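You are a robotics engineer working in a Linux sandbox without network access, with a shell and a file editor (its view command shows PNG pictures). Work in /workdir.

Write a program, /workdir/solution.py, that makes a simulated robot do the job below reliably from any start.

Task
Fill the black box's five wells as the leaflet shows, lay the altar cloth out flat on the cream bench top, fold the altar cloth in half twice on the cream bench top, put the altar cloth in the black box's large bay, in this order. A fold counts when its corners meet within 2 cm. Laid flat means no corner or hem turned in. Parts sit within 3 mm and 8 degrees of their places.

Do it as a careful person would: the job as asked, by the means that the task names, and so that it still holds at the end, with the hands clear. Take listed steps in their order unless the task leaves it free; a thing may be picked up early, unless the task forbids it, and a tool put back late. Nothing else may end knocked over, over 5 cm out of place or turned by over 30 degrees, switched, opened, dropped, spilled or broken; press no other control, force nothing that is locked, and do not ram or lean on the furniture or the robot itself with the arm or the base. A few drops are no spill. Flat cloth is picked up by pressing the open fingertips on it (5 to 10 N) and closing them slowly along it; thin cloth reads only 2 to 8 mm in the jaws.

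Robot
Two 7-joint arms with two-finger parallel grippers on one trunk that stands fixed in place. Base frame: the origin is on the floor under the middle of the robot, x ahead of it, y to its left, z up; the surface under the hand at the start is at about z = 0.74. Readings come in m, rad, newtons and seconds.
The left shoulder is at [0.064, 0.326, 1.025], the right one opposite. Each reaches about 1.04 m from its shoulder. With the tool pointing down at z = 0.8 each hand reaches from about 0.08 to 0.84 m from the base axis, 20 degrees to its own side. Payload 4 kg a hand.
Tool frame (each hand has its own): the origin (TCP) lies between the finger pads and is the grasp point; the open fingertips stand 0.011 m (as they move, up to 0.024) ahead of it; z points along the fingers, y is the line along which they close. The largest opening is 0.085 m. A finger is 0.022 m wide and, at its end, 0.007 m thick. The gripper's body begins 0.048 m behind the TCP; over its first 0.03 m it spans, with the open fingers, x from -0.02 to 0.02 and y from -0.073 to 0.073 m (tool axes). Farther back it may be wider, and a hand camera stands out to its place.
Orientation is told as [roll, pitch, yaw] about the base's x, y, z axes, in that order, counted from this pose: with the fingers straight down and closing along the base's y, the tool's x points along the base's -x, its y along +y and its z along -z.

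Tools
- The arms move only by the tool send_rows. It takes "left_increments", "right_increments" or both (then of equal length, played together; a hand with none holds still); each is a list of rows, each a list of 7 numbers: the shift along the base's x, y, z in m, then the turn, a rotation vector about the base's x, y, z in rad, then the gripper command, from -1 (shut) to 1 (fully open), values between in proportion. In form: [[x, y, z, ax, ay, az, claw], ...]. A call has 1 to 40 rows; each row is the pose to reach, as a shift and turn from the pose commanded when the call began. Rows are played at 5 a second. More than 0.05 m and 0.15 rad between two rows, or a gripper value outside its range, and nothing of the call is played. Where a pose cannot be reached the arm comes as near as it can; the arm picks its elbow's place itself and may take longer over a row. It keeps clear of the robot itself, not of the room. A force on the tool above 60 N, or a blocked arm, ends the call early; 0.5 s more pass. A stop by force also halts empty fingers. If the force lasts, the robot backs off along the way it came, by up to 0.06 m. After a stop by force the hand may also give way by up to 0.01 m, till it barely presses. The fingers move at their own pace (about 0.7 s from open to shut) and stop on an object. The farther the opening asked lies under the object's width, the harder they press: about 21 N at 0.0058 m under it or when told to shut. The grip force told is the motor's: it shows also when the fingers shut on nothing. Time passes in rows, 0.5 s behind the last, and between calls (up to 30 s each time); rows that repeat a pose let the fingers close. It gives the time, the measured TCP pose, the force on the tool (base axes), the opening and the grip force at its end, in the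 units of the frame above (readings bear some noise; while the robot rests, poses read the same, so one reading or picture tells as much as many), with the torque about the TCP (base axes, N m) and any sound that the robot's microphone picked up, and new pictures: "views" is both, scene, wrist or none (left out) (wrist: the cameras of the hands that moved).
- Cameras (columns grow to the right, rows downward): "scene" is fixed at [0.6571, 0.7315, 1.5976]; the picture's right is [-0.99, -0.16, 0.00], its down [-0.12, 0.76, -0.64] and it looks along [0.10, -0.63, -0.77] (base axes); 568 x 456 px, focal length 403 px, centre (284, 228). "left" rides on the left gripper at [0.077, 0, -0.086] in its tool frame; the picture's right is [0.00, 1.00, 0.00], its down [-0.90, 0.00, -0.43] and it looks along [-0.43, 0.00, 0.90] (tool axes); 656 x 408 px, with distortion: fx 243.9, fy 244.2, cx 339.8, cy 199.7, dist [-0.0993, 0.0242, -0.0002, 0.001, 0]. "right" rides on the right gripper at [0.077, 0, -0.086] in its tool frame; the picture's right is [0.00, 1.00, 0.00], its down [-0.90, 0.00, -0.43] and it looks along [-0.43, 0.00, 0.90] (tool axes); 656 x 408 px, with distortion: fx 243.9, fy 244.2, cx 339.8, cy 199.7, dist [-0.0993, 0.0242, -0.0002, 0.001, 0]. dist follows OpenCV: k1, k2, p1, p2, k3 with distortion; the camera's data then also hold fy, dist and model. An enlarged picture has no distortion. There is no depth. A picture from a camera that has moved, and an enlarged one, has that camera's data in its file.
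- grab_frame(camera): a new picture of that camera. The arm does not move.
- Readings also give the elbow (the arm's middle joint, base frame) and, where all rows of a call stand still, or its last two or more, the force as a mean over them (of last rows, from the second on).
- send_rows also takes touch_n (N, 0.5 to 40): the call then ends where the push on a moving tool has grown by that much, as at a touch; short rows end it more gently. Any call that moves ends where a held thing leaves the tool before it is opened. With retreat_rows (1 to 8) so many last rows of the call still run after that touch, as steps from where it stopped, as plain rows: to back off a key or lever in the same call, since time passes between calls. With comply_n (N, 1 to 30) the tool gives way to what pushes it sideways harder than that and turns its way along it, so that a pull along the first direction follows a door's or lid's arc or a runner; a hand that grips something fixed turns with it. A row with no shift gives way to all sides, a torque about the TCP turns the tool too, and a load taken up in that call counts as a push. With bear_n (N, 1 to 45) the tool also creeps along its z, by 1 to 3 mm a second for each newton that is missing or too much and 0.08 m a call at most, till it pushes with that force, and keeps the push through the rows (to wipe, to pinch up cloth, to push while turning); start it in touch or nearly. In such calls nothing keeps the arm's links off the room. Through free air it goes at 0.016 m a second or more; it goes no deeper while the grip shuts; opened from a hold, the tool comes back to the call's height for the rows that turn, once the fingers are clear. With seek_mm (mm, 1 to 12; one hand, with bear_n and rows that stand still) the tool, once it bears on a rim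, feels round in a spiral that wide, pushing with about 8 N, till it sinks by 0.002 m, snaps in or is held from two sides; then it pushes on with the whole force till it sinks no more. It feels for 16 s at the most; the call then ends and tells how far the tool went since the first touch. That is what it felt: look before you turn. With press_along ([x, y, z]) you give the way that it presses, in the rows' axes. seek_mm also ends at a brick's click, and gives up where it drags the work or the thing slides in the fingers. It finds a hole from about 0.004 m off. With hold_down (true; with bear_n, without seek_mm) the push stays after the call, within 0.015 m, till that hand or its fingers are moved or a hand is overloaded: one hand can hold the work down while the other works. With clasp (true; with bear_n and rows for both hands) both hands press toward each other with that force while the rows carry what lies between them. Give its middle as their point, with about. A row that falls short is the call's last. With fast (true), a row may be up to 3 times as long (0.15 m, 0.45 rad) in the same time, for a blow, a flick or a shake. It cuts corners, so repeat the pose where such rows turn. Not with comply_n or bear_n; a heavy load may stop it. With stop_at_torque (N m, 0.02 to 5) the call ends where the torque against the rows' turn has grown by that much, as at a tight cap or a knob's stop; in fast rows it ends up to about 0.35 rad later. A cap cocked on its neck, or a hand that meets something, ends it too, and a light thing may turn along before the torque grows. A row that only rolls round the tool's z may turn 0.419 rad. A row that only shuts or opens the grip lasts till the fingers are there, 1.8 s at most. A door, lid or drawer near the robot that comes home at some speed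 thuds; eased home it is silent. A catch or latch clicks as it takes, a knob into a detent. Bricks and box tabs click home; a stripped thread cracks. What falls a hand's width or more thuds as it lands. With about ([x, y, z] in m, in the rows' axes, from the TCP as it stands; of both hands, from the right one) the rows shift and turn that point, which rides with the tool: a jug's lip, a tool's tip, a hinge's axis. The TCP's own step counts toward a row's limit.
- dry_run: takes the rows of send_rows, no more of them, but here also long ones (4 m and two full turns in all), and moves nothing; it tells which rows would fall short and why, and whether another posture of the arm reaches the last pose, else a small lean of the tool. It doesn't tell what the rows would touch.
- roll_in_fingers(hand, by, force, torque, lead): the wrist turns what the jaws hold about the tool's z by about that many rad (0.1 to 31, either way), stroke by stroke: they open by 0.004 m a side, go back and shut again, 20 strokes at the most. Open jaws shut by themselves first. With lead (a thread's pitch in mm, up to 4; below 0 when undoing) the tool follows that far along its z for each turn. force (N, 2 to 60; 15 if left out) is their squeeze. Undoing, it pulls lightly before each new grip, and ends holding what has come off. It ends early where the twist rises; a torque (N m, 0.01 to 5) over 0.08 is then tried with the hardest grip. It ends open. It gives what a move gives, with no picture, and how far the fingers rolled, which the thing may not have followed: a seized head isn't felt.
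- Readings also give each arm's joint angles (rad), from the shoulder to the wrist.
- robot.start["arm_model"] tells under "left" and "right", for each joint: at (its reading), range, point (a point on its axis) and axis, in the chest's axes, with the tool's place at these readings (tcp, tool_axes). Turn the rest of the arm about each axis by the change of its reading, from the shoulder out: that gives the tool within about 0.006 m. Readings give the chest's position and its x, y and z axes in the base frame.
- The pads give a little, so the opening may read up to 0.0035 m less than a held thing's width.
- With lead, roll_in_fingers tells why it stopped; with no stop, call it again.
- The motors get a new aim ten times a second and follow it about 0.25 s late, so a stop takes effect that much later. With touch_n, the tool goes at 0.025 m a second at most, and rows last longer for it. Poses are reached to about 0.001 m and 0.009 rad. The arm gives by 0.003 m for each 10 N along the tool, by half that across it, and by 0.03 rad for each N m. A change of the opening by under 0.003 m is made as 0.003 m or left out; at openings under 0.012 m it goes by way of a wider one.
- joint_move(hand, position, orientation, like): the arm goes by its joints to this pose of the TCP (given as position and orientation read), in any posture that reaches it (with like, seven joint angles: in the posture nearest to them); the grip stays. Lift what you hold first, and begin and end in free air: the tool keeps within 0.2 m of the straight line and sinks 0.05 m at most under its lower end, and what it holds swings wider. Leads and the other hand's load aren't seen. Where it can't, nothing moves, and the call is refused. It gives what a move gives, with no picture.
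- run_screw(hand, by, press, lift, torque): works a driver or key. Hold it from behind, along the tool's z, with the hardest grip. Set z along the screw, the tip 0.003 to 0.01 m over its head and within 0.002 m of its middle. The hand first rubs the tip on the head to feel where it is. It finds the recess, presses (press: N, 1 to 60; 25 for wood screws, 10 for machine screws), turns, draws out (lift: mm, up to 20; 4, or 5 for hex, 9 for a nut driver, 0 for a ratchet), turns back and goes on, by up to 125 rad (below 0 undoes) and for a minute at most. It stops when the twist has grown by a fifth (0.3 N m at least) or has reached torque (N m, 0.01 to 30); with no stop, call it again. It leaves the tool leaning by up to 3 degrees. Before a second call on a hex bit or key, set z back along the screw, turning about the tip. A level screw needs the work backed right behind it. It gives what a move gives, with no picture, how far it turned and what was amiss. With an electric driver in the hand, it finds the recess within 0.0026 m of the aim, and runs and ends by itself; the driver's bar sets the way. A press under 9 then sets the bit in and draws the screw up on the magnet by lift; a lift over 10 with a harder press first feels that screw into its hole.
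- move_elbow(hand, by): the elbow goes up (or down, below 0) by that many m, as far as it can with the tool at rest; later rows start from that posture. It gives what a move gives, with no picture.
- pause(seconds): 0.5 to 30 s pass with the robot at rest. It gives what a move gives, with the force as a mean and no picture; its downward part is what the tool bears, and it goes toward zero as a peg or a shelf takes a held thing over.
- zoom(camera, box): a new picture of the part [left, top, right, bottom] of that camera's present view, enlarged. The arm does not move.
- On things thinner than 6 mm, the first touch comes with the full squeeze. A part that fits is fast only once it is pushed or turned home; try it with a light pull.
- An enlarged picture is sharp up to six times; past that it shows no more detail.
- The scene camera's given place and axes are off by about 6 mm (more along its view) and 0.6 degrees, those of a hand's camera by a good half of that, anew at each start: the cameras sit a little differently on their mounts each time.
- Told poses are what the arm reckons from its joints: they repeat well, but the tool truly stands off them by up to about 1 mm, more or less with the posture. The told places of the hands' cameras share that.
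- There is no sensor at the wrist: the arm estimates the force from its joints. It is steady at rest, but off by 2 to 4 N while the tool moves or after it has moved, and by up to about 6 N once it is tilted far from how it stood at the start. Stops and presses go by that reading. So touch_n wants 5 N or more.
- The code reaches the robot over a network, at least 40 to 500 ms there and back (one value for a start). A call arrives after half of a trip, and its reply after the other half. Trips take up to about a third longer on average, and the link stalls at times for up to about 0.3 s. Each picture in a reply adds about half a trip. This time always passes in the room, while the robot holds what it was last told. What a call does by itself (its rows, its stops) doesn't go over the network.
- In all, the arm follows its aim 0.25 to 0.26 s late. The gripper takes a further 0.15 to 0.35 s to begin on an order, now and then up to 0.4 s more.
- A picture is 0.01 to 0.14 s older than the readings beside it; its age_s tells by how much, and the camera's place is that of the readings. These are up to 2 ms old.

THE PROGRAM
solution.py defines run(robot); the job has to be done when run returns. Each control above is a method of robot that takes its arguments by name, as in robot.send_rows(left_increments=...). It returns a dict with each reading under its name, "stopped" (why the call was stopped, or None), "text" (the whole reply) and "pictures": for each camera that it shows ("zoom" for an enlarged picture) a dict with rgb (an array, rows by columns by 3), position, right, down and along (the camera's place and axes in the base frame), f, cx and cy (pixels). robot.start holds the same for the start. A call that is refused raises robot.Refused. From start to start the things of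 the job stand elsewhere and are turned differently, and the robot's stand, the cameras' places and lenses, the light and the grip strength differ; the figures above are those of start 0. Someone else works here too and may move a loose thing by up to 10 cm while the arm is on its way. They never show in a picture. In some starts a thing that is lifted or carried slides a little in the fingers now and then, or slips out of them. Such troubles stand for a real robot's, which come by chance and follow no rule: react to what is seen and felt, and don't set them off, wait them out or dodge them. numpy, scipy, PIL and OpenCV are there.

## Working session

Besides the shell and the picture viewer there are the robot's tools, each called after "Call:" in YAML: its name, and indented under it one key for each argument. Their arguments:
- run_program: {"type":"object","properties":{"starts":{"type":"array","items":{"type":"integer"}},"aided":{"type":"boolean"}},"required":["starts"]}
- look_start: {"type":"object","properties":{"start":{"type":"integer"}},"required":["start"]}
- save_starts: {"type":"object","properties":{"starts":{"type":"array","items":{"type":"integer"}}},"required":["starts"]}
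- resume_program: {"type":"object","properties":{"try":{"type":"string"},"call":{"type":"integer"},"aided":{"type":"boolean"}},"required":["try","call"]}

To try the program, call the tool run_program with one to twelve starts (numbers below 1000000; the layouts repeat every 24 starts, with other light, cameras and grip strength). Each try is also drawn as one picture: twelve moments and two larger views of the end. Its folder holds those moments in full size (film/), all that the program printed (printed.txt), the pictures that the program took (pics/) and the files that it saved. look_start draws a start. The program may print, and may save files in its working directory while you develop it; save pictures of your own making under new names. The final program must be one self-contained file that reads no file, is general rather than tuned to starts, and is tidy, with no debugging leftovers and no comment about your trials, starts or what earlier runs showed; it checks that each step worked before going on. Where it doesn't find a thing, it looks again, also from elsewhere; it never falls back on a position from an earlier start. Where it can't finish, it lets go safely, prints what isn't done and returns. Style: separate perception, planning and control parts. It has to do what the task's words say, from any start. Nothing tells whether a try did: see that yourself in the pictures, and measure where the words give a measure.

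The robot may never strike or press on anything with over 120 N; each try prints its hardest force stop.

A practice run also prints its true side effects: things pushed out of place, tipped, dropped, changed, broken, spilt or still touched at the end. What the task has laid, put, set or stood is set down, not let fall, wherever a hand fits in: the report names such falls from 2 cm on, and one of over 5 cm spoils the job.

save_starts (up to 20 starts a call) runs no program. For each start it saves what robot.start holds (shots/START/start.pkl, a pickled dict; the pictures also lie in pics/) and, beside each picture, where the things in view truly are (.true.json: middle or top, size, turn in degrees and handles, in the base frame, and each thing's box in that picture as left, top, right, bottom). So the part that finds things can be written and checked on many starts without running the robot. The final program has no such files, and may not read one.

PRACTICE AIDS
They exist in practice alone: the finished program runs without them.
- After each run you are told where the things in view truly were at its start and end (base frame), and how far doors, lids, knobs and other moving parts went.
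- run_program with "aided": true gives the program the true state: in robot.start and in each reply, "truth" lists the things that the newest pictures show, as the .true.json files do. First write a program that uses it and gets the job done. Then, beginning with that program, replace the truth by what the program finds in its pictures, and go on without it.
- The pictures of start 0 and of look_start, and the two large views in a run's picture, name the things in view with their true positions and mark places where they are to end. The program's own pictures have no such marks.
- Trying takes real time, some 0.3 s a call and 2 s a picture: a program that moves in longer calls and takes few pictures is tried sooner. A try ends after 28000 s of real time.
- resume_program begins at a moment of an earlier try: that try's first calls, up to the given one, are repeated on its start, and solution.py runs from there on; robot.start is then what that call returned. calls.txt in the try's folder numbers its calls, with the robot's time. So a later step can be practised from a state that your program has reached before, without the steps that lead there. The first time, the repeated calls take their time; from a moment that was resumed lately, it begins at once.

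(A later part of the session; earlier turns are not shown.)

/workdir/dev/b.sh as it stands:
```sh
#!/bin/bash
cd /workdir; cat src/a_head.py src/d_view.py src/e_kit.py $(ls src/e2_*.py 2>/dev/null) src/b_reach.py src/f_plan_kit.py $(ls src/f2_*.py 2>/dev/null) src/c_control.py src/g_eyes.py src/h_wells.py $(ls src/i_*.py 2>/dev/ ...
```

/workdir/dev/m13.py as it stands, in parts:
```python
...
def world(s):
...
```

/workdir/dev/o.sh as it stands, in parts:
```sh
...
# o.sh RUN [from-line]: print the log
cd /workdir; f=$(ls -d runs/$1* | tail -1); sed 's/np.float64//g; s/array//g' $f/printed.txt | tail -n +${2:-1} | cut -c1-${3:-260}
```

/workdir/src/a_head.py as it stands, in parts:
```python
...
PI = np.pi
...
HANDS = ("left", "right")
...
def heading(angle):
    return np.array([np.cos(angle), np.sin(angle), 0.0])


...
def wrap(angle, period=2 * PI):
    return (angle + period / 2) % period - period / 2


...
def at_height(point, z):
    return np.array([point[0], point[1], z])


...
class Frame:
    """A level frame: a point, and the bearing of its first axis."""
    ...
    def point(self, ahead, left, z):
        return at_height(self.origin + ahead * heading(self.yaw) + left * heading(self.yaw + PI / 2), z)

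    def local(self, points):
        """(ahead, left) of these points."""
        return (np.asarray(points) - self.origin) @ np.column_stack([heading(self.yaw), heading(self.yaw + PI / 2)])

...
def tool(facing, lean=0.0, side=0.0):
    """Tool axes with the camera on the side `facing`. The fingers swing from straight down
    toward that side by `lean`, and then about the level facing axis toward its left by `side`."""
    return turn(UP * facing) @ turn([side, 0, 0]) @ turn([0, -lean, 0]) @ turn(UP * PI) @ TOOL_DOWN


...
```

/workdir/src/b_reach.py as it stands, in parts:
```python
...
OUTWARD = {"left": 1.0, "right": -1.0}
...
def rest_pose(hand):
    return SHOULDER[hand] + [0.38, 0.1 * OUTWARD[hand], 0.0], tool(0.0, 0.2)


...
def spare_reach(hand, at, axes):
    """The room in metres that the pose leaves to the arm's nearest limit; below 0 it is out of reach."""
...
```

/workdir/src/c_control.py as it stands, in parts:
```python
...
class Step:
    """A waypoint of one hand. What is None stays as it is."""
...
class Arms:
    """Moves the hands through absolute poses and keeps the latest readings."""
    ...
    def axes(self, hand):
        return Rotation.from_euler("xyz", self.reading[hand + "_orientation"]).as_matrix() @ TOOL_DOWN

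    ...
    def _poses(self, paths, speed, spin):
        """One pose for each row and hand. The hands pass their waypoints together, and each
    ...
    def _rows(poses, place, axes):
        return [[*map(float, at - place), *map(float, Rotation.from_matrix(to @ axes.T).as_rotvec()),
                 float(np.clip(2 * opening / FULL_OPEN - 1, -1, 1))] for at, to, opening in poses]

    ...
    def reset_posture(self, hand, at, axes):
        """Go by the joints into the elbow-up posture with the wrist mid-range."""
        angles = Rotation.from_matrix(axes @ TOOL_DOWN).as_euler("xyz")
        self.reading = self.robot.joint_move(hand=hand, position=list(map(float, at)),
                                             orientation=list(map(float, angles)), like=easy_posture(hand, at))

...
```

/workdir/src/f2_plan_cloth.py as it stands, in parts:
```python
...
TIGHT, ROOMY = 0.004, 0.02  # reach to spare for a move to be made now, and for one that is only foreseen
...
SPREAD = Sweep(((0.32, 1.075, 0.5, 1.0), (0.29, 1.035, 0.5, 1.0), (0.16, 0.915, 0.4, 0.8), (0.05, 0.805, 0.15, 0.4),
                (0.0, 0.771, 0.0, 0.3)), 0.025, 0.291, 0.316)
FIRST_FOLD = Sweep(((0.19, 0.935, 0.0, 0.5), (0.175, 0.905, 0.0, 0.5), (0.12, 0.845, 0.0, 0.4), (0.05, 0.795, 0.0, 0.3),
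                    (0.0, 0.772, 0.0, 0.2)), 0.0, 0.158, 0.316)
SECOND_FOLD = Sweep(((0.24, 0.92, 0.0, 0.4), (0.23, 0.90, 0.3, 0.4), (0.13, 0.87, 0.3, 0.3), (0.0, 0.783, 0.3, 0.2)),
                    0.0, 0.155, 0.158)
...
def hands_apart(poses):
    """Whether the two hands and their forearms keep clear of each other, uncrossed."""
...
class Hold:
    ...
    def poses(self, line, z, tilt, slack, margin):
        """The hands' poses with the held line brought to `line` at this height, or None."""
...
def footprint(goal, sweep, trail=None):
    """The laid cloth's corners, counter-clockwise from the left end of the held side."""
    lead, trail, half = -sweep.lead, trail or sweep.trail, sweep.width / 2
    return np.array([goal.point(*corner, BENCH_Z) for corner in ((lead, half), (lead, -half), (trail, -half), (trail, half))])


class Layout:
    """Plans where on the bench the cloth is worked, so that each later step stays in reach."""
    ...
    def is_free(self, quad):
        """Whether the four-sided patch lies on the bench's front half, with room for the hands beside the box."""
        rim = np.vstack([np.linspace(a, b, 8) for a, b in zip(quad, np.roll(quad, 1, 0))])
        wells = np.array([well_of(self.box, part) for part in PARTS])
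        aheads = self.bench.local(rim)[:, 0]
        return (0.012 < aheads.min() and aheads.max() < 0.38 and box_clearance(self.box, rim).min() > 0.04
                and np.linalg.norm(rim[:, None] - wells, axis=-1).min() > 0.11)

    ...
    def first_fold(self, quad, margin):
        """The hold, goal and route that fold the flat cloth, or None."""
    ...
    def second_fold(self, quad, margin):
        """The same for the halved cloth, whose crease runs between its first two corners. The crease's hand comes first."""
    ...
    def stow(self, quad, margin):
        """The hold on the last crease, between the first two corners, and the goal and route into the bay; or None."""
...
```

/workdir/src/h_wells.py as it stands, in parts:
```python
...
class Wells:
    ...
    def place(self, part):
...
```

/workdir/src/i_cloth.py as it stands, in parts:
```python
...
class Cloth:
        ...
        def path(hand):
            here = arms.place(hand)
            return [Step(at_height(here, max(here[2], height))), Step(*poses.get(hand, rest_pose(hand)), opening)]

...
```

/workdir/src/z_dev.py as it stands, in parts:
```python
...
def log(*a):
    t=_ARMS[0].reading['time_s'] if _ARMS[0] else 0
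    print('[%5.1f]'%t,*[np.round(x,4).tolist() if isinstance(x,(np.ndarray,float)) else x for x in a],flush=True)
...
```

View /workdir/tmp/a.png

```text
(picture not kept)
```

```bash
cd /workdir; cat dev/m13.py; cat dev/e40.py; cat dev/e32.py; cat dev/e31.py
```

```text
import sys,time; sys.path.insert(0,'dev'); from L import *
g=src('a_head','d_view','e_kit','e2_cloth','b_reach','f_plan_kit','f2_plan_cloth'); globals().update(g)
def world(s):
    T={}
    for f in glob.glob(f'shots/{s}/pics/*.true.json'):
        j=json.load(open(f))
        for t in (j if isinstance(j,list) else j['things']): T[t['name']]=t
    b=T['cream bench top']; yaw=wrap(np.radians(b['yaw']),PI); top=np.array(b.get('top',b.get('centre')))
    bench=Frame(heading(yaw)*(top@heading(yaw)-0.36),yaw)
    bx=T['altar kit box']; by=np.radians(bx['yaw']); box=Frame(at_height(np.array(bx['centre'])-0.026*heading(by),0.745),by)
    return bench,box,np.array(T['altar cloth']['own_corners'])
def fmt(bench,plan):
    hold,goal,route=plan
    return '%s turn %.0f goal %s way %.0f'%({h[0]:(bench.local(p.point).round(2).tolist(),round(np.degrees(wrap(p.facing-bench.yaw))),round(p.lean,2)) for h,p in hold.pinches.items()},np.degrees(wrap(goal.yaw-hold.line.yaw)),bench.local(goal.origin).round(2).tolist(),np.degrees(wrap(goal.yaw-bench.yaw)))
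if __name__=='__main__':
  for s in map(int,sys.argv[1:]):
    bench,box,c=world(s); L=Layout(bench,box,'right'); print('== start',s)
    C=[Corner(c[0],bench.yaw-1.0,1),Corner(c[1],bench.yaw+0.6,1),Corner(c[2]+0.15*heading(bench.yaw-1.9),bench.yaw+1.1,1)]
    for i in (0,1):
        t=time.process_time(); r=L.spread(C[i],C[i+1]); print('pair',i,bool(r),'%.1f s'%(time.process_time()-t))
        if not r: continue
        hold=L.squared(r[1],r[0],TAUT_SPAN); goal,route=L.lay_flat(hold); print('  spread',fmt(bench,(hold,goal,route)))
        p=L.first_fold(footprint(goal,SPREAD),TIGHT); print('  fold1',fmt(bench,p))
        p=L.second_fold(footprint(p[1],FIRST_FOLD),TIGHT); print('  fold2',fmt(bench,p))
        p=L.stow(footprint(p[1],SECOND_FOLD),TIGHT); print('  stow',fmt(bench,p))
SIDE,W,IN,F=0.15,0.042,0.032,9
def run(robot):
    A=Arms(robot); _ARMS[0]=A; E=Eyes.__new__(Eyes); A.wait(0.5); show(A,'start'); h='left'
    an=np.radians(10.5); d,e=heading(an),heading(an+PI/2); ctr=np.array([0.6267,0.2158,0]); crest=ctr+e*0.077
    ax=tool(an,0.0,-SIDE); off=0.02*np.sin(SIDE)
    p=crest+e*(W/2-IN+off)
    A.go(h,Step(at_height(p,0.82),ax,W),Step(at_height(p,0.785))); robot.grab_frame(camera=h)
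    A.go(h,Step(at_height(p,0.75),rows=3),touch_n=6); log('touch',A.place(h),A.force(h)); q=A.place(h)
    A.go(h,Step(rows=3),bear_n=F,views='wrist'); log('bear',A.place(h),A.force(h)); q=A.place(h)
    A.go(h,Step(),Step(q-e*W/2,None,0.0,rows=6),Step(),bear_n=F,views='wrist'); log('closed',A.place(h),A.force(h),A.opening(h)); show(A)
    q=A.place(h)
    A.go(h,Step(q+UP*0.02,rows=2),views='wrist'); log('up',A.opening(h)); show(A)
    A.go(h,Step(q+UP*0.10-e*0.03,tool(an),rows=5),views='wrist'); log('up',A.opening(h)); show(A)
    A.go(h,Step(q+UP*0.20-e*0.10,rows=5),views='wrist'); log('up',A.opening(h)); show(A); robot.grab_frame(camera='right')
    q=at_height(q-e*0.10,0); ax=tool(an,0,-0.3)
    A.go(h,Step(q+UP*0.905,ax,rows=4),Step(q+e*0.04+UP*0.875,rows=3),views='wrist'); show(A)
    A.go(h,Step(q+e*0.11+UP*0.82,rows=4),Step(q+e*0.16+UP*0.78,rows=4),views='wrist'); show(A)
    A.go(h,Step(None,None,0.03),Step(rows=2),Step(A.place(h)+e*0.02+UP*0.08)); show(A,'released')
    A.go(h,Step(q+e*0.08+UP*0.89,tool(an,0.3),0.085),views='wrist')
def run(robot):
    A=Arms(robot); _ARMS[0]=A; E=Eyes(robot,A); h='right'
    T={t['name']:t for t in robot.start['truth']}
    bench=find_bench([E.view(k,E.lens[k]) for k in HANDS])
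    sat,sax=viewpoint(h,bench.point(0.17,-0.3,0.74),0.40,[bench.yaw],ahead=0.2)
    A.reset_posture(h,sat,sax); v=E.look(h); E.white[h]=v.white=bench_colour(v.rgb)
    box,stars=find_box(v); S=[(v.picture,stars)]
    for f,d in((1.2,0.24),(-1.2,0.24)):
        at,ax=viewpoint(h,box.origin,d,[bench.yaw+f*k for k in(1,0.8,0.6,0.4)],ahead=0.1)
        A.travel(h,at,ax,0.87); v=E.look(h); S.append((v.picture,find_box(v)[1]))
    E.mount[h],e=fit_mount(S,box); log('mount',E.mount[h].tolist(),E.white[h])
    for P,(x,y,f2) in zip(PARTS,((0.62,0.08,1.5),(0.75,-0.3,-1.0),(0.70,0.0,0.5),(0.6,-0.05,-2.2),(0.6,-0.22,-1.57))):
        foot=at_height(T[P.name]['centre'],0.74); f=0.0 if not P.prism else wrap(np.radians(T[P.name]['yaw'])-PI/2,PI/3)
        if P.name[0]=='v': f=0.6
        ax=tool(f,0.445); g=grip_point(foot,f,0.445)
        A.travel(h,g,ax,0.87,P.width+0.012); A.go(h,Step(opening=0.0))
        A.travel(h,np.array([x,y,0.79]),tool(f2,-0.4),0.885); A.go(h,Step(opening=P.width+0.012),Step(),Step(np.array([x,y,0.87])))
    A.travel(h,sat+[0,0.2,0],sax,0.87,0.085); A.wait(3); r=robot.grab_frame(camera=h)
    T={t['name']:t for t in r['truth']}
    for P in PARTS:
        t=T.get(P.name); log(t)
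        if not t: continue
        c=np.array(t['centre'])
        for f in(0,0.9):
            A.travel(h,*viewpoint(h,c,0.23,[f],ahead=0.25 if f else 0.0),0.86); E.close_up(h,c,0.055)
def run(robot):
    A=Arms(robot); _ARMS[0]=A; E=Eyes(robot,A); h='right'
    def truth(n):
        return {t['name']:t for t in A.reading.get('truth',[])}.get(n)
    bench=find_bench([E.view(k,E.lens[k]) for k in HANDS]); log('bench',bench)
    at,ax=viewpoint(h,bench.point(0.17,-0.3,0.74),0.40,[bench.yaw],ahead=0.2)
    A.reset_posture(h,at,ax); v=E.look(h); E.white[h]=v.white=bench_colour(v.rgb)
    box,stars=find_box(v); S=[(v.picture,stars)]; survey=v.picture
    for f,d in((1.2,0.24),(-1.2,0.24)):
        at,ax=viewpoint(h,box.origin,d,[bench.yaw+f*k for k in(1,0.8,0.6,0.4)],ahead=0.1)
        A.travel(h,at,ax,0.87); v=E.look(h); S.append((v.picture,find_box(v)[1]))
    E.mount[h],e=fit_mount(S,box); log('mount',E.mount[h],e)
    v=E.view(h,survey); box=find_box(v)[0]; log('box',box.origin,np.degrees(box.yaw))
    poses={}
    for P in PARTS:
        c=find_standing(v,P,bench.point(0.1,-0.3,0))
        c=[p for p in c if box_clearance(box,p.foot)>0 and 0<bench.local(p.foot)[0]<0.36]
        poses[P]=min(c,key=lambda p:p.misfit); pass
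    for P in PARTS:
        seat,lean=seating_pose(h,box,P); pose=poses.pop(P)
        for k in range(3):
            f=grasp_facing(h,P,pose,lean,poses,seat); ax=tool(f,lean)
            top=pose.along(P.height)
            A.travel(h,at_height(grip_point(pose.foot,f,lean)-0.012*heading(f),0.862),ax,0.862,0.06)
            v=E.close_up(h,top,0.035); c=find_standing(v,P,pose.foot)
            if not c:
                v=E.look(h); c=find_standing(v,P,pose.foot)
            new=min(c,key=lambda p:p.misfit); moved=span(new.foot,pose.foot); pose=new
            t=truth(P.name); log(P.name,'f',f,'lean',lean,pose.foot,np.degrees(bearing(pose.axes[:,0])),'misfit',pose.misfit,pose.bias,'moved',moved,t and (t['centre'],t['yaw']))
            if moved<0.008: break
        f=grasp_facing(h,P,pose,lean,poses,f); ax=tool(f,lean); g=grip_point(pose.foot,f,lean)
        A.go(h,Step(at_height(g,0.85),ax,P.width+JAW_PLAY),Step(at_height(g,0.74+P.height+0.026))); 
        A.go(h,Step(g,ax),touch_n=8)
        A.go(h,Step(opening=0.0)); log('grip',A.opening(h),A.reading[h+'_finger_force'],A.force(h),A.place(h)-g)
        inhand=A.axes(h).T@(pose.foot-A.place(h))
        ax=tool(seat,lean); w=grip_point(well_of(box,P),seat,lean)
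        look=at_height(w,CARRY_Z)-heading(box.yaw+PI/2)*max(0,P.well+0.0)
        ok=A.travel(h,look,ax,CARRY_Z); ok or log('carry',ok,A.opening(h))
        v=E.look(h); r=find_box(v); r and span(r[0].origin,box.origin)<0.0015 or log('BOX',r and (r[0].origin.round(4),np.degrees(r[0].yaw).round(2),len(r[1])))
        if r: box=r[0]
        foot=A.place(h)+A.axes(h)@inhand
        v=E.close_up(h,[foot,foot+UP*P.height],0.022)
        A.wait(0.5); t=truth(P.name); log('inhand truth',t and (Frame(foot,seat).local(np.array(t['centre'])).round(4).tolist(),float(round(t['foot_top_z'][0]-foot[2],4)),t['tilt'],t['yaw']))
        seat,_=seating_pose(h,box,P,[lean]); ax=tool(seat,lean)
        w=well_of(box,P)-ax@inhand
        A.go(h,Step(at_height(w,CARRY_Z),ax),Step(w+UP*0.027)); A.settle(h,w+UP*0.027,ax); f0=A.force(h)
        A.go(h,Step(w-UP*0.004,ax),touch_n=7); log('insert',A.place(h)-w,A.force(h)-f0)
        A.go(h,Step(opening=P.width+JAW_PLAY),Step(),Step(at_height(w,0.865)))
        v=E.close_up(h,well_of(box,P,0.79),0.04); A.wait(0.5); t=truth(P.name); log('   truth',t and (t['centre'],t['yaw'],t['tilt'],t['foot_top_z']),well_of(box,P))
```

```bash
cd /workdir; python3 -c "
import cv2,numpy as np
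ims=[]
for n in ('125','134','142'):
    im=cv2.imread('runs/046_start3/pics/%s_zoom.png'%n); h,w=im.shape[:2]; print(im.shape)
    c={'125':(0.72,0.87),'134':(0.76,0.9),'142':(0.755,0.92)}[n]
    x,y=int(c[0]*w),int(c[1]*h); r=int(0.1*w)
    crop=im[max(0,y-r*3//2):y+r//2,x-r*3//2:x+r//2]; ims.append(cv2.resize(crop,(420,420),interpolation=cv2.INTER_CUBIC))
cv2.imwrite('tmp/a.png',np.hstack(ims))"
```

```text
(412, 656, 3)
(412, 656, 3)
(412, 656, 3)
```

View /workdir/tmp/a.png

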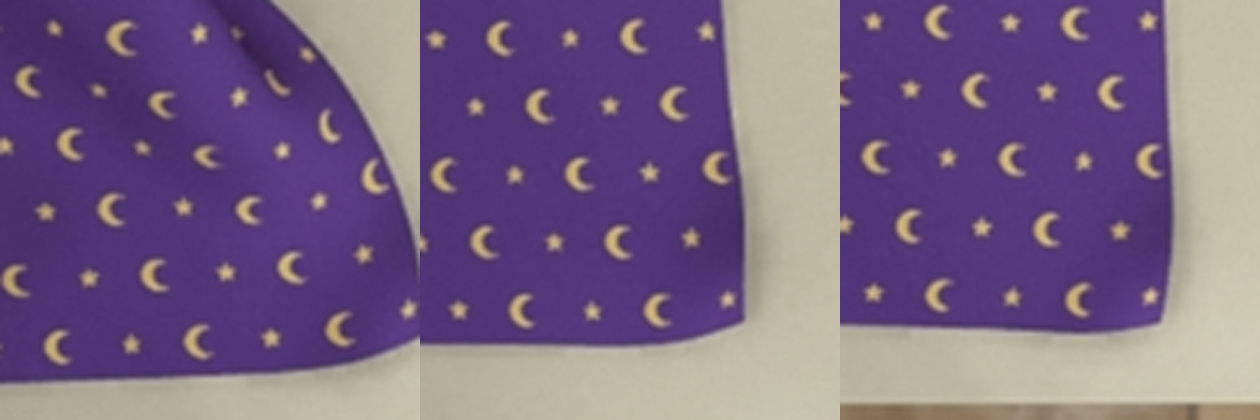

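```bash
cd /workdir; ls shots; cat > dev/m15.py <<'E'
import sys; sys.path.insert(0,'dev'); from m13 import *
for s in range(24):
    try: bench,box,c=world(s)
    except Exception as e: print(s,e); continue
    print(s,'yaw %.0f front %.2f'%(np.degrees(bench.yaw),np.linalg.norm(bench.origin)),'box',bench.local(box.origin).round(2),'%.0f'%np.degrees(wrap(box.yaw-bench.yaw)),'cloth',bench.local(c).round(2).tolist())
E
python3 dev/m15.py; cat dev/e2[3-6].py; sed -n 1,60p src/e_kit.py
```

```text
0
1
10
11
12
13
14
15
16
17
18
19
2
20
21
22
23
3
4
5
6
7
8
9
0 yaw 0 front 0.49 box [ 0.27 -0.3 ] -80 cloth [[0.09, 0.47], [0.11, 0.32], [0.16, 0.28], [0.31, 0.43]]
1 yaw 0 front 0.54 box [ 0.24 -0.26] -93 cloth [[0.09, 0.42], [0.11, 0.28], [0.16, 0.23], [0.31, 0.38]]
2 yaw 0 front 0.54 box [ 0.22 -0.37] -94 cloth [[0.09, 0.32], [0.11, 0.18], [0.16, 0.13], [0.31, 0.28]]
3 yaw 0 front 0.54 box [ 0.23 -0.35] -93 cloth [[0.09, 0.42], [0.11, 0.28], [0.16, 0.23], [0.31, 0.38]]
4 yaw 0 front 0.54 box [ 0.22 -0.3 ] -93 cloth [[0.09, 0.42], [0.11, 0.28], [0.16, 0.23], [0.31, 0.38]]
5 yaw 0 front 0.54 box [ 0.23 -0.35] -102 cloth [[0.09, 0.42], [0.11, 0.28], [0.16, 0.23], [0.31, 0.38]]
6 yaw 0 front 0.49 box [ 0.22 -0.26] -88 cloth [[0.09, 0.37], [0.11, 0.23], [0.16, 0.18], [0.31, 0.33]]
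7 yaw 0 front 0.54 box [ 0.22 -0.34] -92 cloth [[0.09, 0.42], [0.11, 0.28], [0.16, 0.23], [0.31, 0.38]]
8 yaw 0 front 0.49 box [ 0.25 -0.3 ] -110 cloth [[0.09, 0.47], [0.11, 0.32], [0.16, 0.28], [0.31, 0.43]]
9 yaw 0 front 0.49 box [ 0.21 -0.34] -89 cloth [[0.09, 0.37], [0.11, 0.22], [0.16, 0.18], [0.31, 0.33]]
10 yaw 0 front 0.54 box [ 0.21 -0.31] -88 cloth [[0.09, 0.42], [0.11, 0.28], [0.16, 0.23], [0.31, 0.38]]
11 yaw 0 front 0.49 box [ 0.27 -0.29] -83 cloth [[0.09, 0.37], [0.11, 0.22], [0.16, 0.18], [0.31, 0.33]]
12 yaw 0 front 0.49 box [ 0.22 -0.28] -96 cloth [[0.09, 0.37], [0.11, 0.22], [0.16, 0.18], [0.31, 0.33]]
13 yaw 0 front 0.49 box [ 0.26 -0.36] -93 cloth [[0.09, 0.37], [0.11, 0.22], [0.16, 0.18], [0.31, 0.33]]
14 yaw 0 front 0.54 box [ 0.23 -0.2 ] -98 cloth [[0.09, 0.42], [0.11, 0.28], [0.16, 0.23], [0.31, 0.38]]
15 yaw 0 front 0.49 box [ 0.24 -0.35] -105 cloth [[0.09, 0.37], [0.11, 0.22], [0.16, 0.18], [0.31, 0.33]]
16 yaw -45 front 0.54 box [ 0.23 -0.2 ] -71 cloth [[0.09, 0.42], [0.11, 0.28], [0.16, 0.23], [0.31, 0.38]]
17 yaw 0 front 0.54 box [ 0.21 -0.3 ] -90 cloth [[0.09, 0.42], [0.11, 0.28], [0.16, 0.23], [0.31, 0.38]]
18 yaw 0 front 0.49 box [ 0.21 -0.33] -89 cloth [[0.09, 0.37], [0.11, 0.22], [0.16, 0.18], [0.31, 0.33]]
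19 yaw 0 front 0.49 box [ 0.21 -0.36] -84 cloth [[0.09, 0.37], [0.11, 0.23], [0.16, 0.18], [0.31, 0.33]]
20 yaw 0 front 0.54 box [ 0.23 -0.27] -91 cloth [[0.09, 0.42], [0.11, 0.28], [0.16, 0.23], [0.31, 0.38]]
21 yaw 0 front 0.54 box [ 0.23 -0.26] -92 cloth [[0.09, 0.42], [0.11, 0.28], [0.16, 0.23], [0.31, 0.38]]
22 yaw 0 front 0.54 box [ 0.21 -0.22] -92 cloth [[0.09, 0.52], [0.11, 0.38], [0.16, 0.33], [0.31, 0.48]]
23 yaw 0 front 0.54 box [ 0.21 -0.27] -95 cloth [[0.09, 0.42], [0.11, 0.28], [0.16, 0.23], [0.31, 0.38]]
def run(robot):
    x=X(robot); x.last=robot.pause(seconds=0.5); c=show(x,'start')
    m=x.pose('left')[0]; m[2]=0.93
    x.go(left=[(m,)],v=0.025); c=show(x,'hang'); print(gaps(c)); x.pic('left'); x.pic('right')
    R=tool(PI/2)
    x.go(left=[([0.46,0.1,0.93],R),([0.46,0.1,0.80],)],say=False); c=show(x,'front'); print(gaps(c))
    x.go(left=[([0.55,0.1,0.795],),([0.70,0.1,0.775],)],v=0.02); c=show(x,'down'); print(gaps(c)); x.pic('left')
    x.go(left=[(None,None,G(0.03),1),(None,None,None,2),([0.71,0.1,0.86],)],say=False); c=show(x,'released'); print(gaps(c))
    x.go(left=[([0.63,0.1,0.87],tool(PI),1)],say=False); x.pic('left')
def run(robot):
    x=X(robot); x.last=robot.pause(seconds=0.5); c=show(x,'start'); x.say(['left','right'])
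    d=np.array([1.,0,0]); e=np.array([0,1.,0])
    pa,pb=x.pose('right')[0],x.pose('left')[0]; span=np.linalg.norm(pa-pb); RA=x.pose('right')[1]; RB=x.pose('left')[1]
    RO=rot(d*0.3); RA=RO@RA; RB=RO@RB
    def both(P,**k):
        x.go(right=[(q-d*span/2,RA,None,n) for q,n in P],left=[(q+d*span/2,RB,None,n) for q,n in P],say=False,**k); c=show(x,'  '); print('    ',gaps(c))
    X0=0.62
    both([(np.array([X0,0.27,0.935]),8),(np.array([X0,0.27,0.908]),3)])
    both([(np.array([X0,0.15,0.875]),6)],views='wrist')
    both([(np.array([X0,-0.02,0.775]),10)],views='wrist')
    x.go(**{h:[(None,None,G(0.03),1),(None,None,None,2),(x.pose(h)[0]+[0,-0.02,0.08],)] for h in('left','right')},say=False); c=show(x,'released'); print(gaps(c))
    x.go(left=[([0.65,0.06,0.89],tool(PI),1)],right=[([0.5,-0.15,0.92],)],say=False); x.pic('left')
def run(robot):
    x=X(robot); x.last=robot.pause(seconds=0.5); c=show(x,'start'); x.say(['left','right'])
    d=np.array([1.,0,0]); e=np.array([0,1.,0])
    pa,pb=x.pose('right')[0],x.pose('left')[0]; RA=x.pose('right')[1]; RB=x.pose('left')[1]
    x.go(right=[(pa+[0,0,UP],None,None,3)],left=[(pb+[0,0,UP],None,None,3)],say=False); show(x,'up'); x.pic('left')
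    x.go(left=[(None,None,G(0.045),1),(None,None,None,1)],say=False); x.pic('left'); x.pic('right')
    x.go(left=[([pb[0]+0.008,pb[1],0.772],None,None,3),(None,None,-1,4),(None,None,None,1)]); show(x,'regrip'); x.pic('left'); x.pic('right')
    pa,pb=x.pose('right')[0],x.pose('left')[0]; span=np.linalg.norm((pa-pb)[:2]); dz=np.array([0,0,(pa[2]-pb[2])/2*0.7])
    def both(P,**k):
        x.go(right=[(q-d*span/2+dz,RA,None,n) for q,n in P],left=[(q+d*span/2-dz,RB,None,n) for q,n in P],say=False,**k); c=show(x,'  '); print('    ',gaps(c),x.last['left_opening'],x.last['right_opening'])
    X0=0.62
    both([(np.array([X0,0.05,0.915]),8)],views='wrist')
    RO=rot(-d*0.3); RA=RO@RA; RB=RO@RB
    both([(np.array([X0,0.06,0.90]),3),(np.array([X0,0.16,0.87]),5),(np.array([X0,0.30,0.785]),8),(np.array([X0,0.35,0.782]),3)],views='wrist')
    x.go(**{h:[(None,None,G(0.03),1),(None,None,None,2),(x.pose(h)[0]+[0,0.03,0.08],)] for h in('left','right')},say=False); c=show(x,'released'); print(gaps(c))
    x.go(left=[([0.65,0.27,0.89],tool(PI),1)],right=[([0.5,-0.05,0.92],)],say=False); x.pic('left')
UP=0.022
def run(robot):
    x=X(robot); x.last=robot.pause(seconds=0.5); c=show(x,'start'); 
    pic=x.pic('left'); m=purple(pic['rgb']); v,u=np.nonzero(cv2.morphologyEx(m,cv2.MORPH_OPEN,np.ones((3,3))))
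    o=np.array(pic['position']); P=np.array([o+r*(0.746-o[2])/r[2] for r in (ray(pic,a,b) for a,b in list(zip(u,v))[::7])])
    (cx,cy),(w,h),an=cv2.minAreaRect((P[:,:2]*1000).astype(np.float32)); print(cx,cy,w,h,an)
    an=np.radians((an+45)%90-45); d=dirv(an); e=dirv(an+PI/2); ctr=np.array([cx,cy,0])/1000; ext=((P-ctr)@e).max()
    R=tool(an+PI/2,0.35,an-PI/2)
    x.go(left=[(ctr+e*ext+[0,0,0.86],R)],say=False)
    pin(x,'left',ctr+e*(ext-0.018+tipoff(0.35)),R,0.05,f=25); c=show(x,'pinched'); print(gaps(c)); x.pic('left')
    p=x.pose('left')[0]
    x.go(left=[(p+[0,0.02,0.07],)],v=0.02,say=False); c=show(x,'up'); print(gaps(c)); x.pic('left')
    x.go(left=[(p+[0,0.02,0.17],tool(an+PI/2))],v=0.02,say=False); c=show(x,'hang'); print(gaps(c)); x.pic('left'); x.pic('right')
    x.go(left=[(p+[0,0.02,0.15],),(p+[0,0.12,0.11],),(p+[0,0.25,0.005],R)],v=0.025,say=False); c=show(x,'down'); print(gaps(c))
    p=x.pose('left')[0]
    x.go(left=[(None,None,G(0.05),1),(None,None,None,2),(p+[0,0.01,0.08],)],say=False); c=show(x,'released'); print(gaps(c))
    x.go(left=[(p+[0,-0.07,0.12],tool(PI),1)],say=False); x.pic('left')

# ======================================================================================
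# Perception: the bench, the box and the parts
# ======================================================================================

def find_bench(views):
    """The frame on the bench's front edge, nearest to the robot and heading into the bench."""
    points, inward = [], []
    for view in views:
        top = tidied(view.mask("bench"), 3, 2)
        pieces = blobs(top, 4000)
        if not pieces:
            continue
        top = np.zeros(top.shape, np.float32)
        top[tuple(np.vstack(pieces).T[::-1])] = 1
        smooth = cv2.GaussianBlur(top, (0, 0), 3)
        rim = np.argwhere((top > 0) & (cv2.erode(top, disc(1)) == 0))
        slope = np.stack([np.gradient(smooth, axis=axis)[tuple(rim.T)] for axis in (1, 0)], -1)
        slope /= np.linalg.norm(slope, axis=1, keepdims=True) + 1e-9
        rim = rim[:, ::-1].astype(float)
        lit = view.sample(view.mask("dark").astype(np.float32), (rim - 7 * slope)[None])[0] < 0.5
        rim, slope = rim[lit], slope[lit]
        along = view.on_level(rim + 2 * slope[:, ::-1] * [1, -1], BENCH_Z) - view.on_level(rim, BENCH_Z)
        points.append(view.on_level(rim - 0.5 * slope, BENCH_Z))
        inward.append(np.arctan2(along[:, 1], along[:, 0]) - PI / 2)
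    if not points:
        return None
    points, inward = np.vstack(points), np.concatenate(inward)
    best = np.zeros(len(points), bool)
    for yaw in np.arange(-1.3, 1.3, 0.01):
        facing = np.abs(wrap(inward - yaw)) < 0.3
        depth = points @ heading(yaw)
        counts, bins = np.histogram(depth[facing], np.arange(0.25, 0.9, 0.004))
        fits = facing & (np.abs(depth - bins[np.argmax(counts[1:] + counts[:-1]) + 1]) < 0.005)
        if fits.sum() > best.sum():
            best, rough = fits, yaw
    if best.sum() < 150:
        return None
    local = Frame(np.zeros(3), rough).local(points[best])
    slope, depth = np.polyfit(local[:, 1], local[:, 0], 1)
    return Frame(depth * heading(rough - slope), rough - slope)


# The box in the frame of the emblem on the bay's floor; the first axis heads for the wells.
BOX_TOP, WELL_FLOOR, EMBLEM_Z = 0.774, 0.752, 0.745
BOX_HALF, BOX_END, BAY_HALF, WELL_ROW = 0.107, 0.159, 0.102, 0.131
STAR_RING, STAR_PHASE = 0.0505, -0.008


def stars_of(box):
    angles = STAR_PHASE + np.arange(7) * 2 * PI / 7
    return np.array([box.point(STAR_RING * np.cos(a), STAR_RING * np.sin(a), EMBLEM_Z) for a in angles])


def box_clearance(box, points):
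    """How far these points lie outside the box's outline."""
    local = box.local(points) - [(BOX_END - BOX_HALF) / 2, 0]
    beyond = np.abs(local) - [(BOX_END + BOX_HALF) / 2, BOX_HALF]
    return np.linalg.norm(np.maximum(beyond, 0), axis=-1) + np.minimum(beyond.max(-1), 0)
```

```bash
cd /workdir; cat > dev/m16.py <<'E'
import sys; sys.path.insert(0,'dev'); from m13 import *
for s in map(int,sys.argv[1:]):
    bench,box,c=world(s); L=Layout(bench,box,'right'); print('== start',s,'front %.2f'%np.linalg.norm(bench.origin),'box',bench.local(box.origin).round(2))
    for left in np.arange(-0.15,0.46,0.06):
        sq=footprint(Frame(bench.point(0.03+SPREAD.lead,left,0),bench.yaw),SPREAD)
        if not L.is_free(sq): continue
        t=time.process_time(); p=L.first_fold(sq,ROOMY); print(' left %.2f'%left,bool(p),'%.1f s'%(time.process_time()-t))
        if not p: continue
        print('     fold1',fmt(bench,p))
        p=L.second_fold(footprint(p[1],FIRST_FOLD),TIGHT); print('     fold2',p and fmt(bench,p))
        if not p: continue
        p=L.stow(footprint(p[1],SECOND_FOLD),TIGHT); print('     stow',p and fmt(bench,p))
E
python3 dev/m16.py 3 14 16 9 2>&1 | sed 's/np.float64//g'
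```

```text
== start 3 front 0.54 box [ 0.23 -0.35]
 left -0.03 True 0.6 s
     fold1 {'r': ([0.19, -0.16], 90, (0.35)), 'l': ([0.19, 0.1], -90, (0.35))} turn 0 goal [0.02, 0.0] way 0
     fold2 {'l': ([0.04, 0.0], 0, (0.6)), 'r': ([0.16, 0.0], 0, (0.15))} turn -90 goal [0.02, -0.09] way 0
     stow {'r': ([0.05, -0.09], 90, (0.0))} turn -3 goal [0.17, -0.35] way -3
 left 0.03 True 0.7 s
     fold1 {'r': ([0.19, -0.1], 90, (0.35)), 'l': ([0.19, 0.16], -90, (0.35))} turn 0 goal [0.02, 0.0] way 0
     fold2 {'l': ([0.04, 0.0], 0, (0.6)), 'r': ([0.16, 0.0], 0, (0.15))} turn -90 goal [0.02, -0.09] way 0
     stow {'r': ([0.05, -0.09], 90, (0.0))} turn -3 goal [0.17, -0.35] way -3
 left 0.09 True 0.7 s
     fold1 {'r': ([0.19, -0.04], 90, (0.35)), 'l': ([0.19, 0.22], -90, (0.35))} turn 0 goal [0.02, 0.0] way 0
     fold2 {'l': ([0.04, 0.0], 0, (0.6)), 'r': ([0.16, 0.0], 0, (0.15))} turn -90 goal [0.02, -0.09] way 0
     stow {'r': ([0.05, -0.09], 90, (0.0))} turn -3 goal [0.17, -0.35] way -3
 left 0.15 True 0.7 s
     fold1 {'r': ([0.19, 0.02], 90, (0.55)), 'l': ([0.19, 0.28], -90, (0.35))} turn 0 goal [0.02, 0.0] way 0
     fold2 {'l': ([0.04, 0.0], 0, (0.6)), 'r': ([0.16, 0.0], 0, (0.15))} turn -90 goal [0.02, -0.09] way 0
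     stow {'r': ([0.05, -0.09], 90, (0.0))} turn -3 goal [0.17, -0.35] way -3
 left 0.21 False 0.0 s
 left 0.27 False 0.0 s
 left 0.33 False 0.0 s
 left 0.39 False 0.0 s
 left 0.45 False 0.0 s
== start 14 front 0.54 box [ 0.23 -0.2 ]
 left 0.15 True 1.6 s
     fold1 {'r': ([0.19, 0.02], 90, (0.55)), 'l': ([0.19, 0.28], -90, (0.35))} turn 0 goal [0.02, 0.15] way 0
     fold2 {'r': ([0.04, 0.15], 0, (0.6)), 'l': ([0.16, 0.15], 0, (0.15))} turn 90 goal [0.02, 0.06] way 0
     stow {'r': ([0.05, 0.06], 90, (0.0))} turn -8 goal [0.17, -0.19] way -8
 left 0.21 False 0.0 s
 left 0.27 False 0.0 s
 left 0.33 False 0.0 s
 left 0.39 False 0.0 s
 left 0.45 False 0.0 s
== start 16 front 0.54 box [ 0.23 -0.2 ]
 left 0.15 False 1.8 s
 left 0.21 False 1.9 s
 left 0.27 False 1.1 s
 left 0.33 False 0.0 s
 left 0.39 False 0.0 s
 left 0.45 False 0.0 s
== start 9 front 0.49 box [ 0.21 -0.34]
 left -0.03 True 0.1 s
     fold1 {'r': ([0.19, -0.16], 90, (0.35)), 'l': ([0.19, 0.1], -90, (0.35))} turn 0 goal [0.02, 0.0] way 0
     fold2 {'l': ([0.04, 0.0], 0, (0.5)), 'r': ([0.16, 0.0], 0, (-0.08))} turn 0 goal [0.1, -0.14] way 90
     stow {'r': ([0.1, -0.11], 0, (-0.0))} turn -89 goal [0.15, -0.34] way 1
 left 0.03 True 0.1 s
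     fold1 {'r': ([0.19, -0.1], 90, (0.35)), 'l': ([0.19, 0.16], -90, (0.35))} turn 0 goal [0.02, 0.0] way 0
     fold2 {'l': ([0.04, 0.0], 0, (0.5)), 'r': ([0.16, 0.0], 0, (-0.08))} turn 0 goal [0.1, -0.14] way 90
     stow {'r': ([0.1, -0.11], 0, (-0.0))} turn -89 goal [0.15, -0.34] way 1
 left 0.09 True 0.1 s
     fold1 {'r': ([0.19, -0.04], 90, (0.35)), 'l': ([0.19, 0.22], -90, (0.35))} turn 0 goal [0.02, 0.0] way 0
     fold2 {'l': ([0.04, 0.0], 0, (0.5)), 'r': ([0.16, 0.0], 0, (-0.08))} turn 0 goal [0.1, -0.14] way 90
     stow {'r': ([0.1, -0.11], 0, (-0.0))} turn -89 goal [0.15, -0.34] way 1
 left 0.15 True 0.1 s
     fold1 {'r': ([0.19, 0.02], 90, (0.35)), 'l': ([0.19, 0.28], -90, (0.35))} turn 0 goal [0.02, 0.0] way 0
     fold2 {'l': ([0.04, 0.0], 0, (0.5)), 'r': ([0.16, 0.0], 0, (-0.08))} turn 0 goal [0.1, -0.14] way 90
     stow {'r': ([0.1, -0.11], 0, (-0.0))} turn -89 goal [0.15, -0.34] way 1
 left 0.21 True 0.1 s
     fold1 {'r': ([0.19, 0.08], 90, (0.35)), 'l': ([0.19, 0.34], -90, (0.35))} turn 0 goal [0.02, 0.0] way 0
     fold2 {'l': ([0.04, 0.0], 0, (0.5)), 'r': ([0.16, 0.0], 0, (-0.08))} turn 0 goal [0.1, -0.14] way 90
     stow {'r': ([0.1, -0.11], 0, (-0.0))} turn -89 goal [0.15, -0.34] way 1
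 left 0.27 True 0.1 s
     fold1 {'r': ([0.19, 0.14], 90, (0.55)), 'l': ([0.19, 0.4], -90, (0.35))} turn 0 goal [0.02, 0.0] way 0
     fold2 {'l': ([0.04, 0.0], 0, (0.5)), 'r': ([0.16, 0.0], 0, (-0.08))} turn 0 goal [0.1, -0.14] way 90
     stow {'r': ([0.1, -0.11], 0, (-0.0))} turn -89 goal [0.15, -0.34] way 1
 left 0.33 False 0.0 s
 left 0.39 False 0.0 s
 left 0.45 False 0.0 s
```

```bash
cd /workdir; cat > dev/e44.py <<'E'
def run(robot):
    A=Arms(robot); _ARMS[0]=A
    for h in HANDS: A.reset_posture(h,*rest_pose(h))
    rng=np.random.default_rng(1); out=[]
    while len(out)<260:
        mid=np.array([rng.uniform(0.45,0.75),rng.uniform(-0.15,0.35),rng.choice([0.79,0.9])]); way=rng.uniform(-0.3,PI+0.3) if rng.random()<0.6 else rng.choice([0,PI])+rng.normal()*0.1
        d=rng.choice([0.12,0.12,0.12,0.10,0.16,0.26]); crease=rng.choice(HANDS); poses={}
        for h,s in (('left',1),('right',-1)):
            lean=rng.uniform(0.3,0.65) if h==crease else rng.uniform(-0.2,0.3); inward=way+(PI if s>0 else 0); flip=0.0 if lean>0.2 else rng.choice([0,PI])
            if abs(wrap(inward+flip))>2.0 and lean<0.2: flip=PI-flip
            poses[h]=(mid+s*d/2*heading(way),tool(inward+flip,lean*np.cos(flip)))
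        if min(spare_reach(h,*poses[h]) for h in HANDS)<0.01: continue
        paths={h:[Step(at_height(poses[h][0]+0.15*OUTWARD[h]*np.array([-0.5,1,0]),0.92),poses[h][1]),Step(poses[h][0])] for h in HANDS}
        P=A._poses(paths,0.1,0.4); rows={h+'_increments':A._rows(P[h],A.place(h),A.axes(h)) for h in HANDS}
        try: r=robot.dry_run(**rows); t=r['text']
        except robot.Refused as e: t='REFUSED '+str(e)
        out.append((poses,t,len(P['left'])))
        if len(out)<25: log(hands_apart(poses),len(P['left']),t[:400])
    _pickle.dump(out,open('apart.pkl','wb'))
E
dev/b.sh e44
```

```text
(no output)
```

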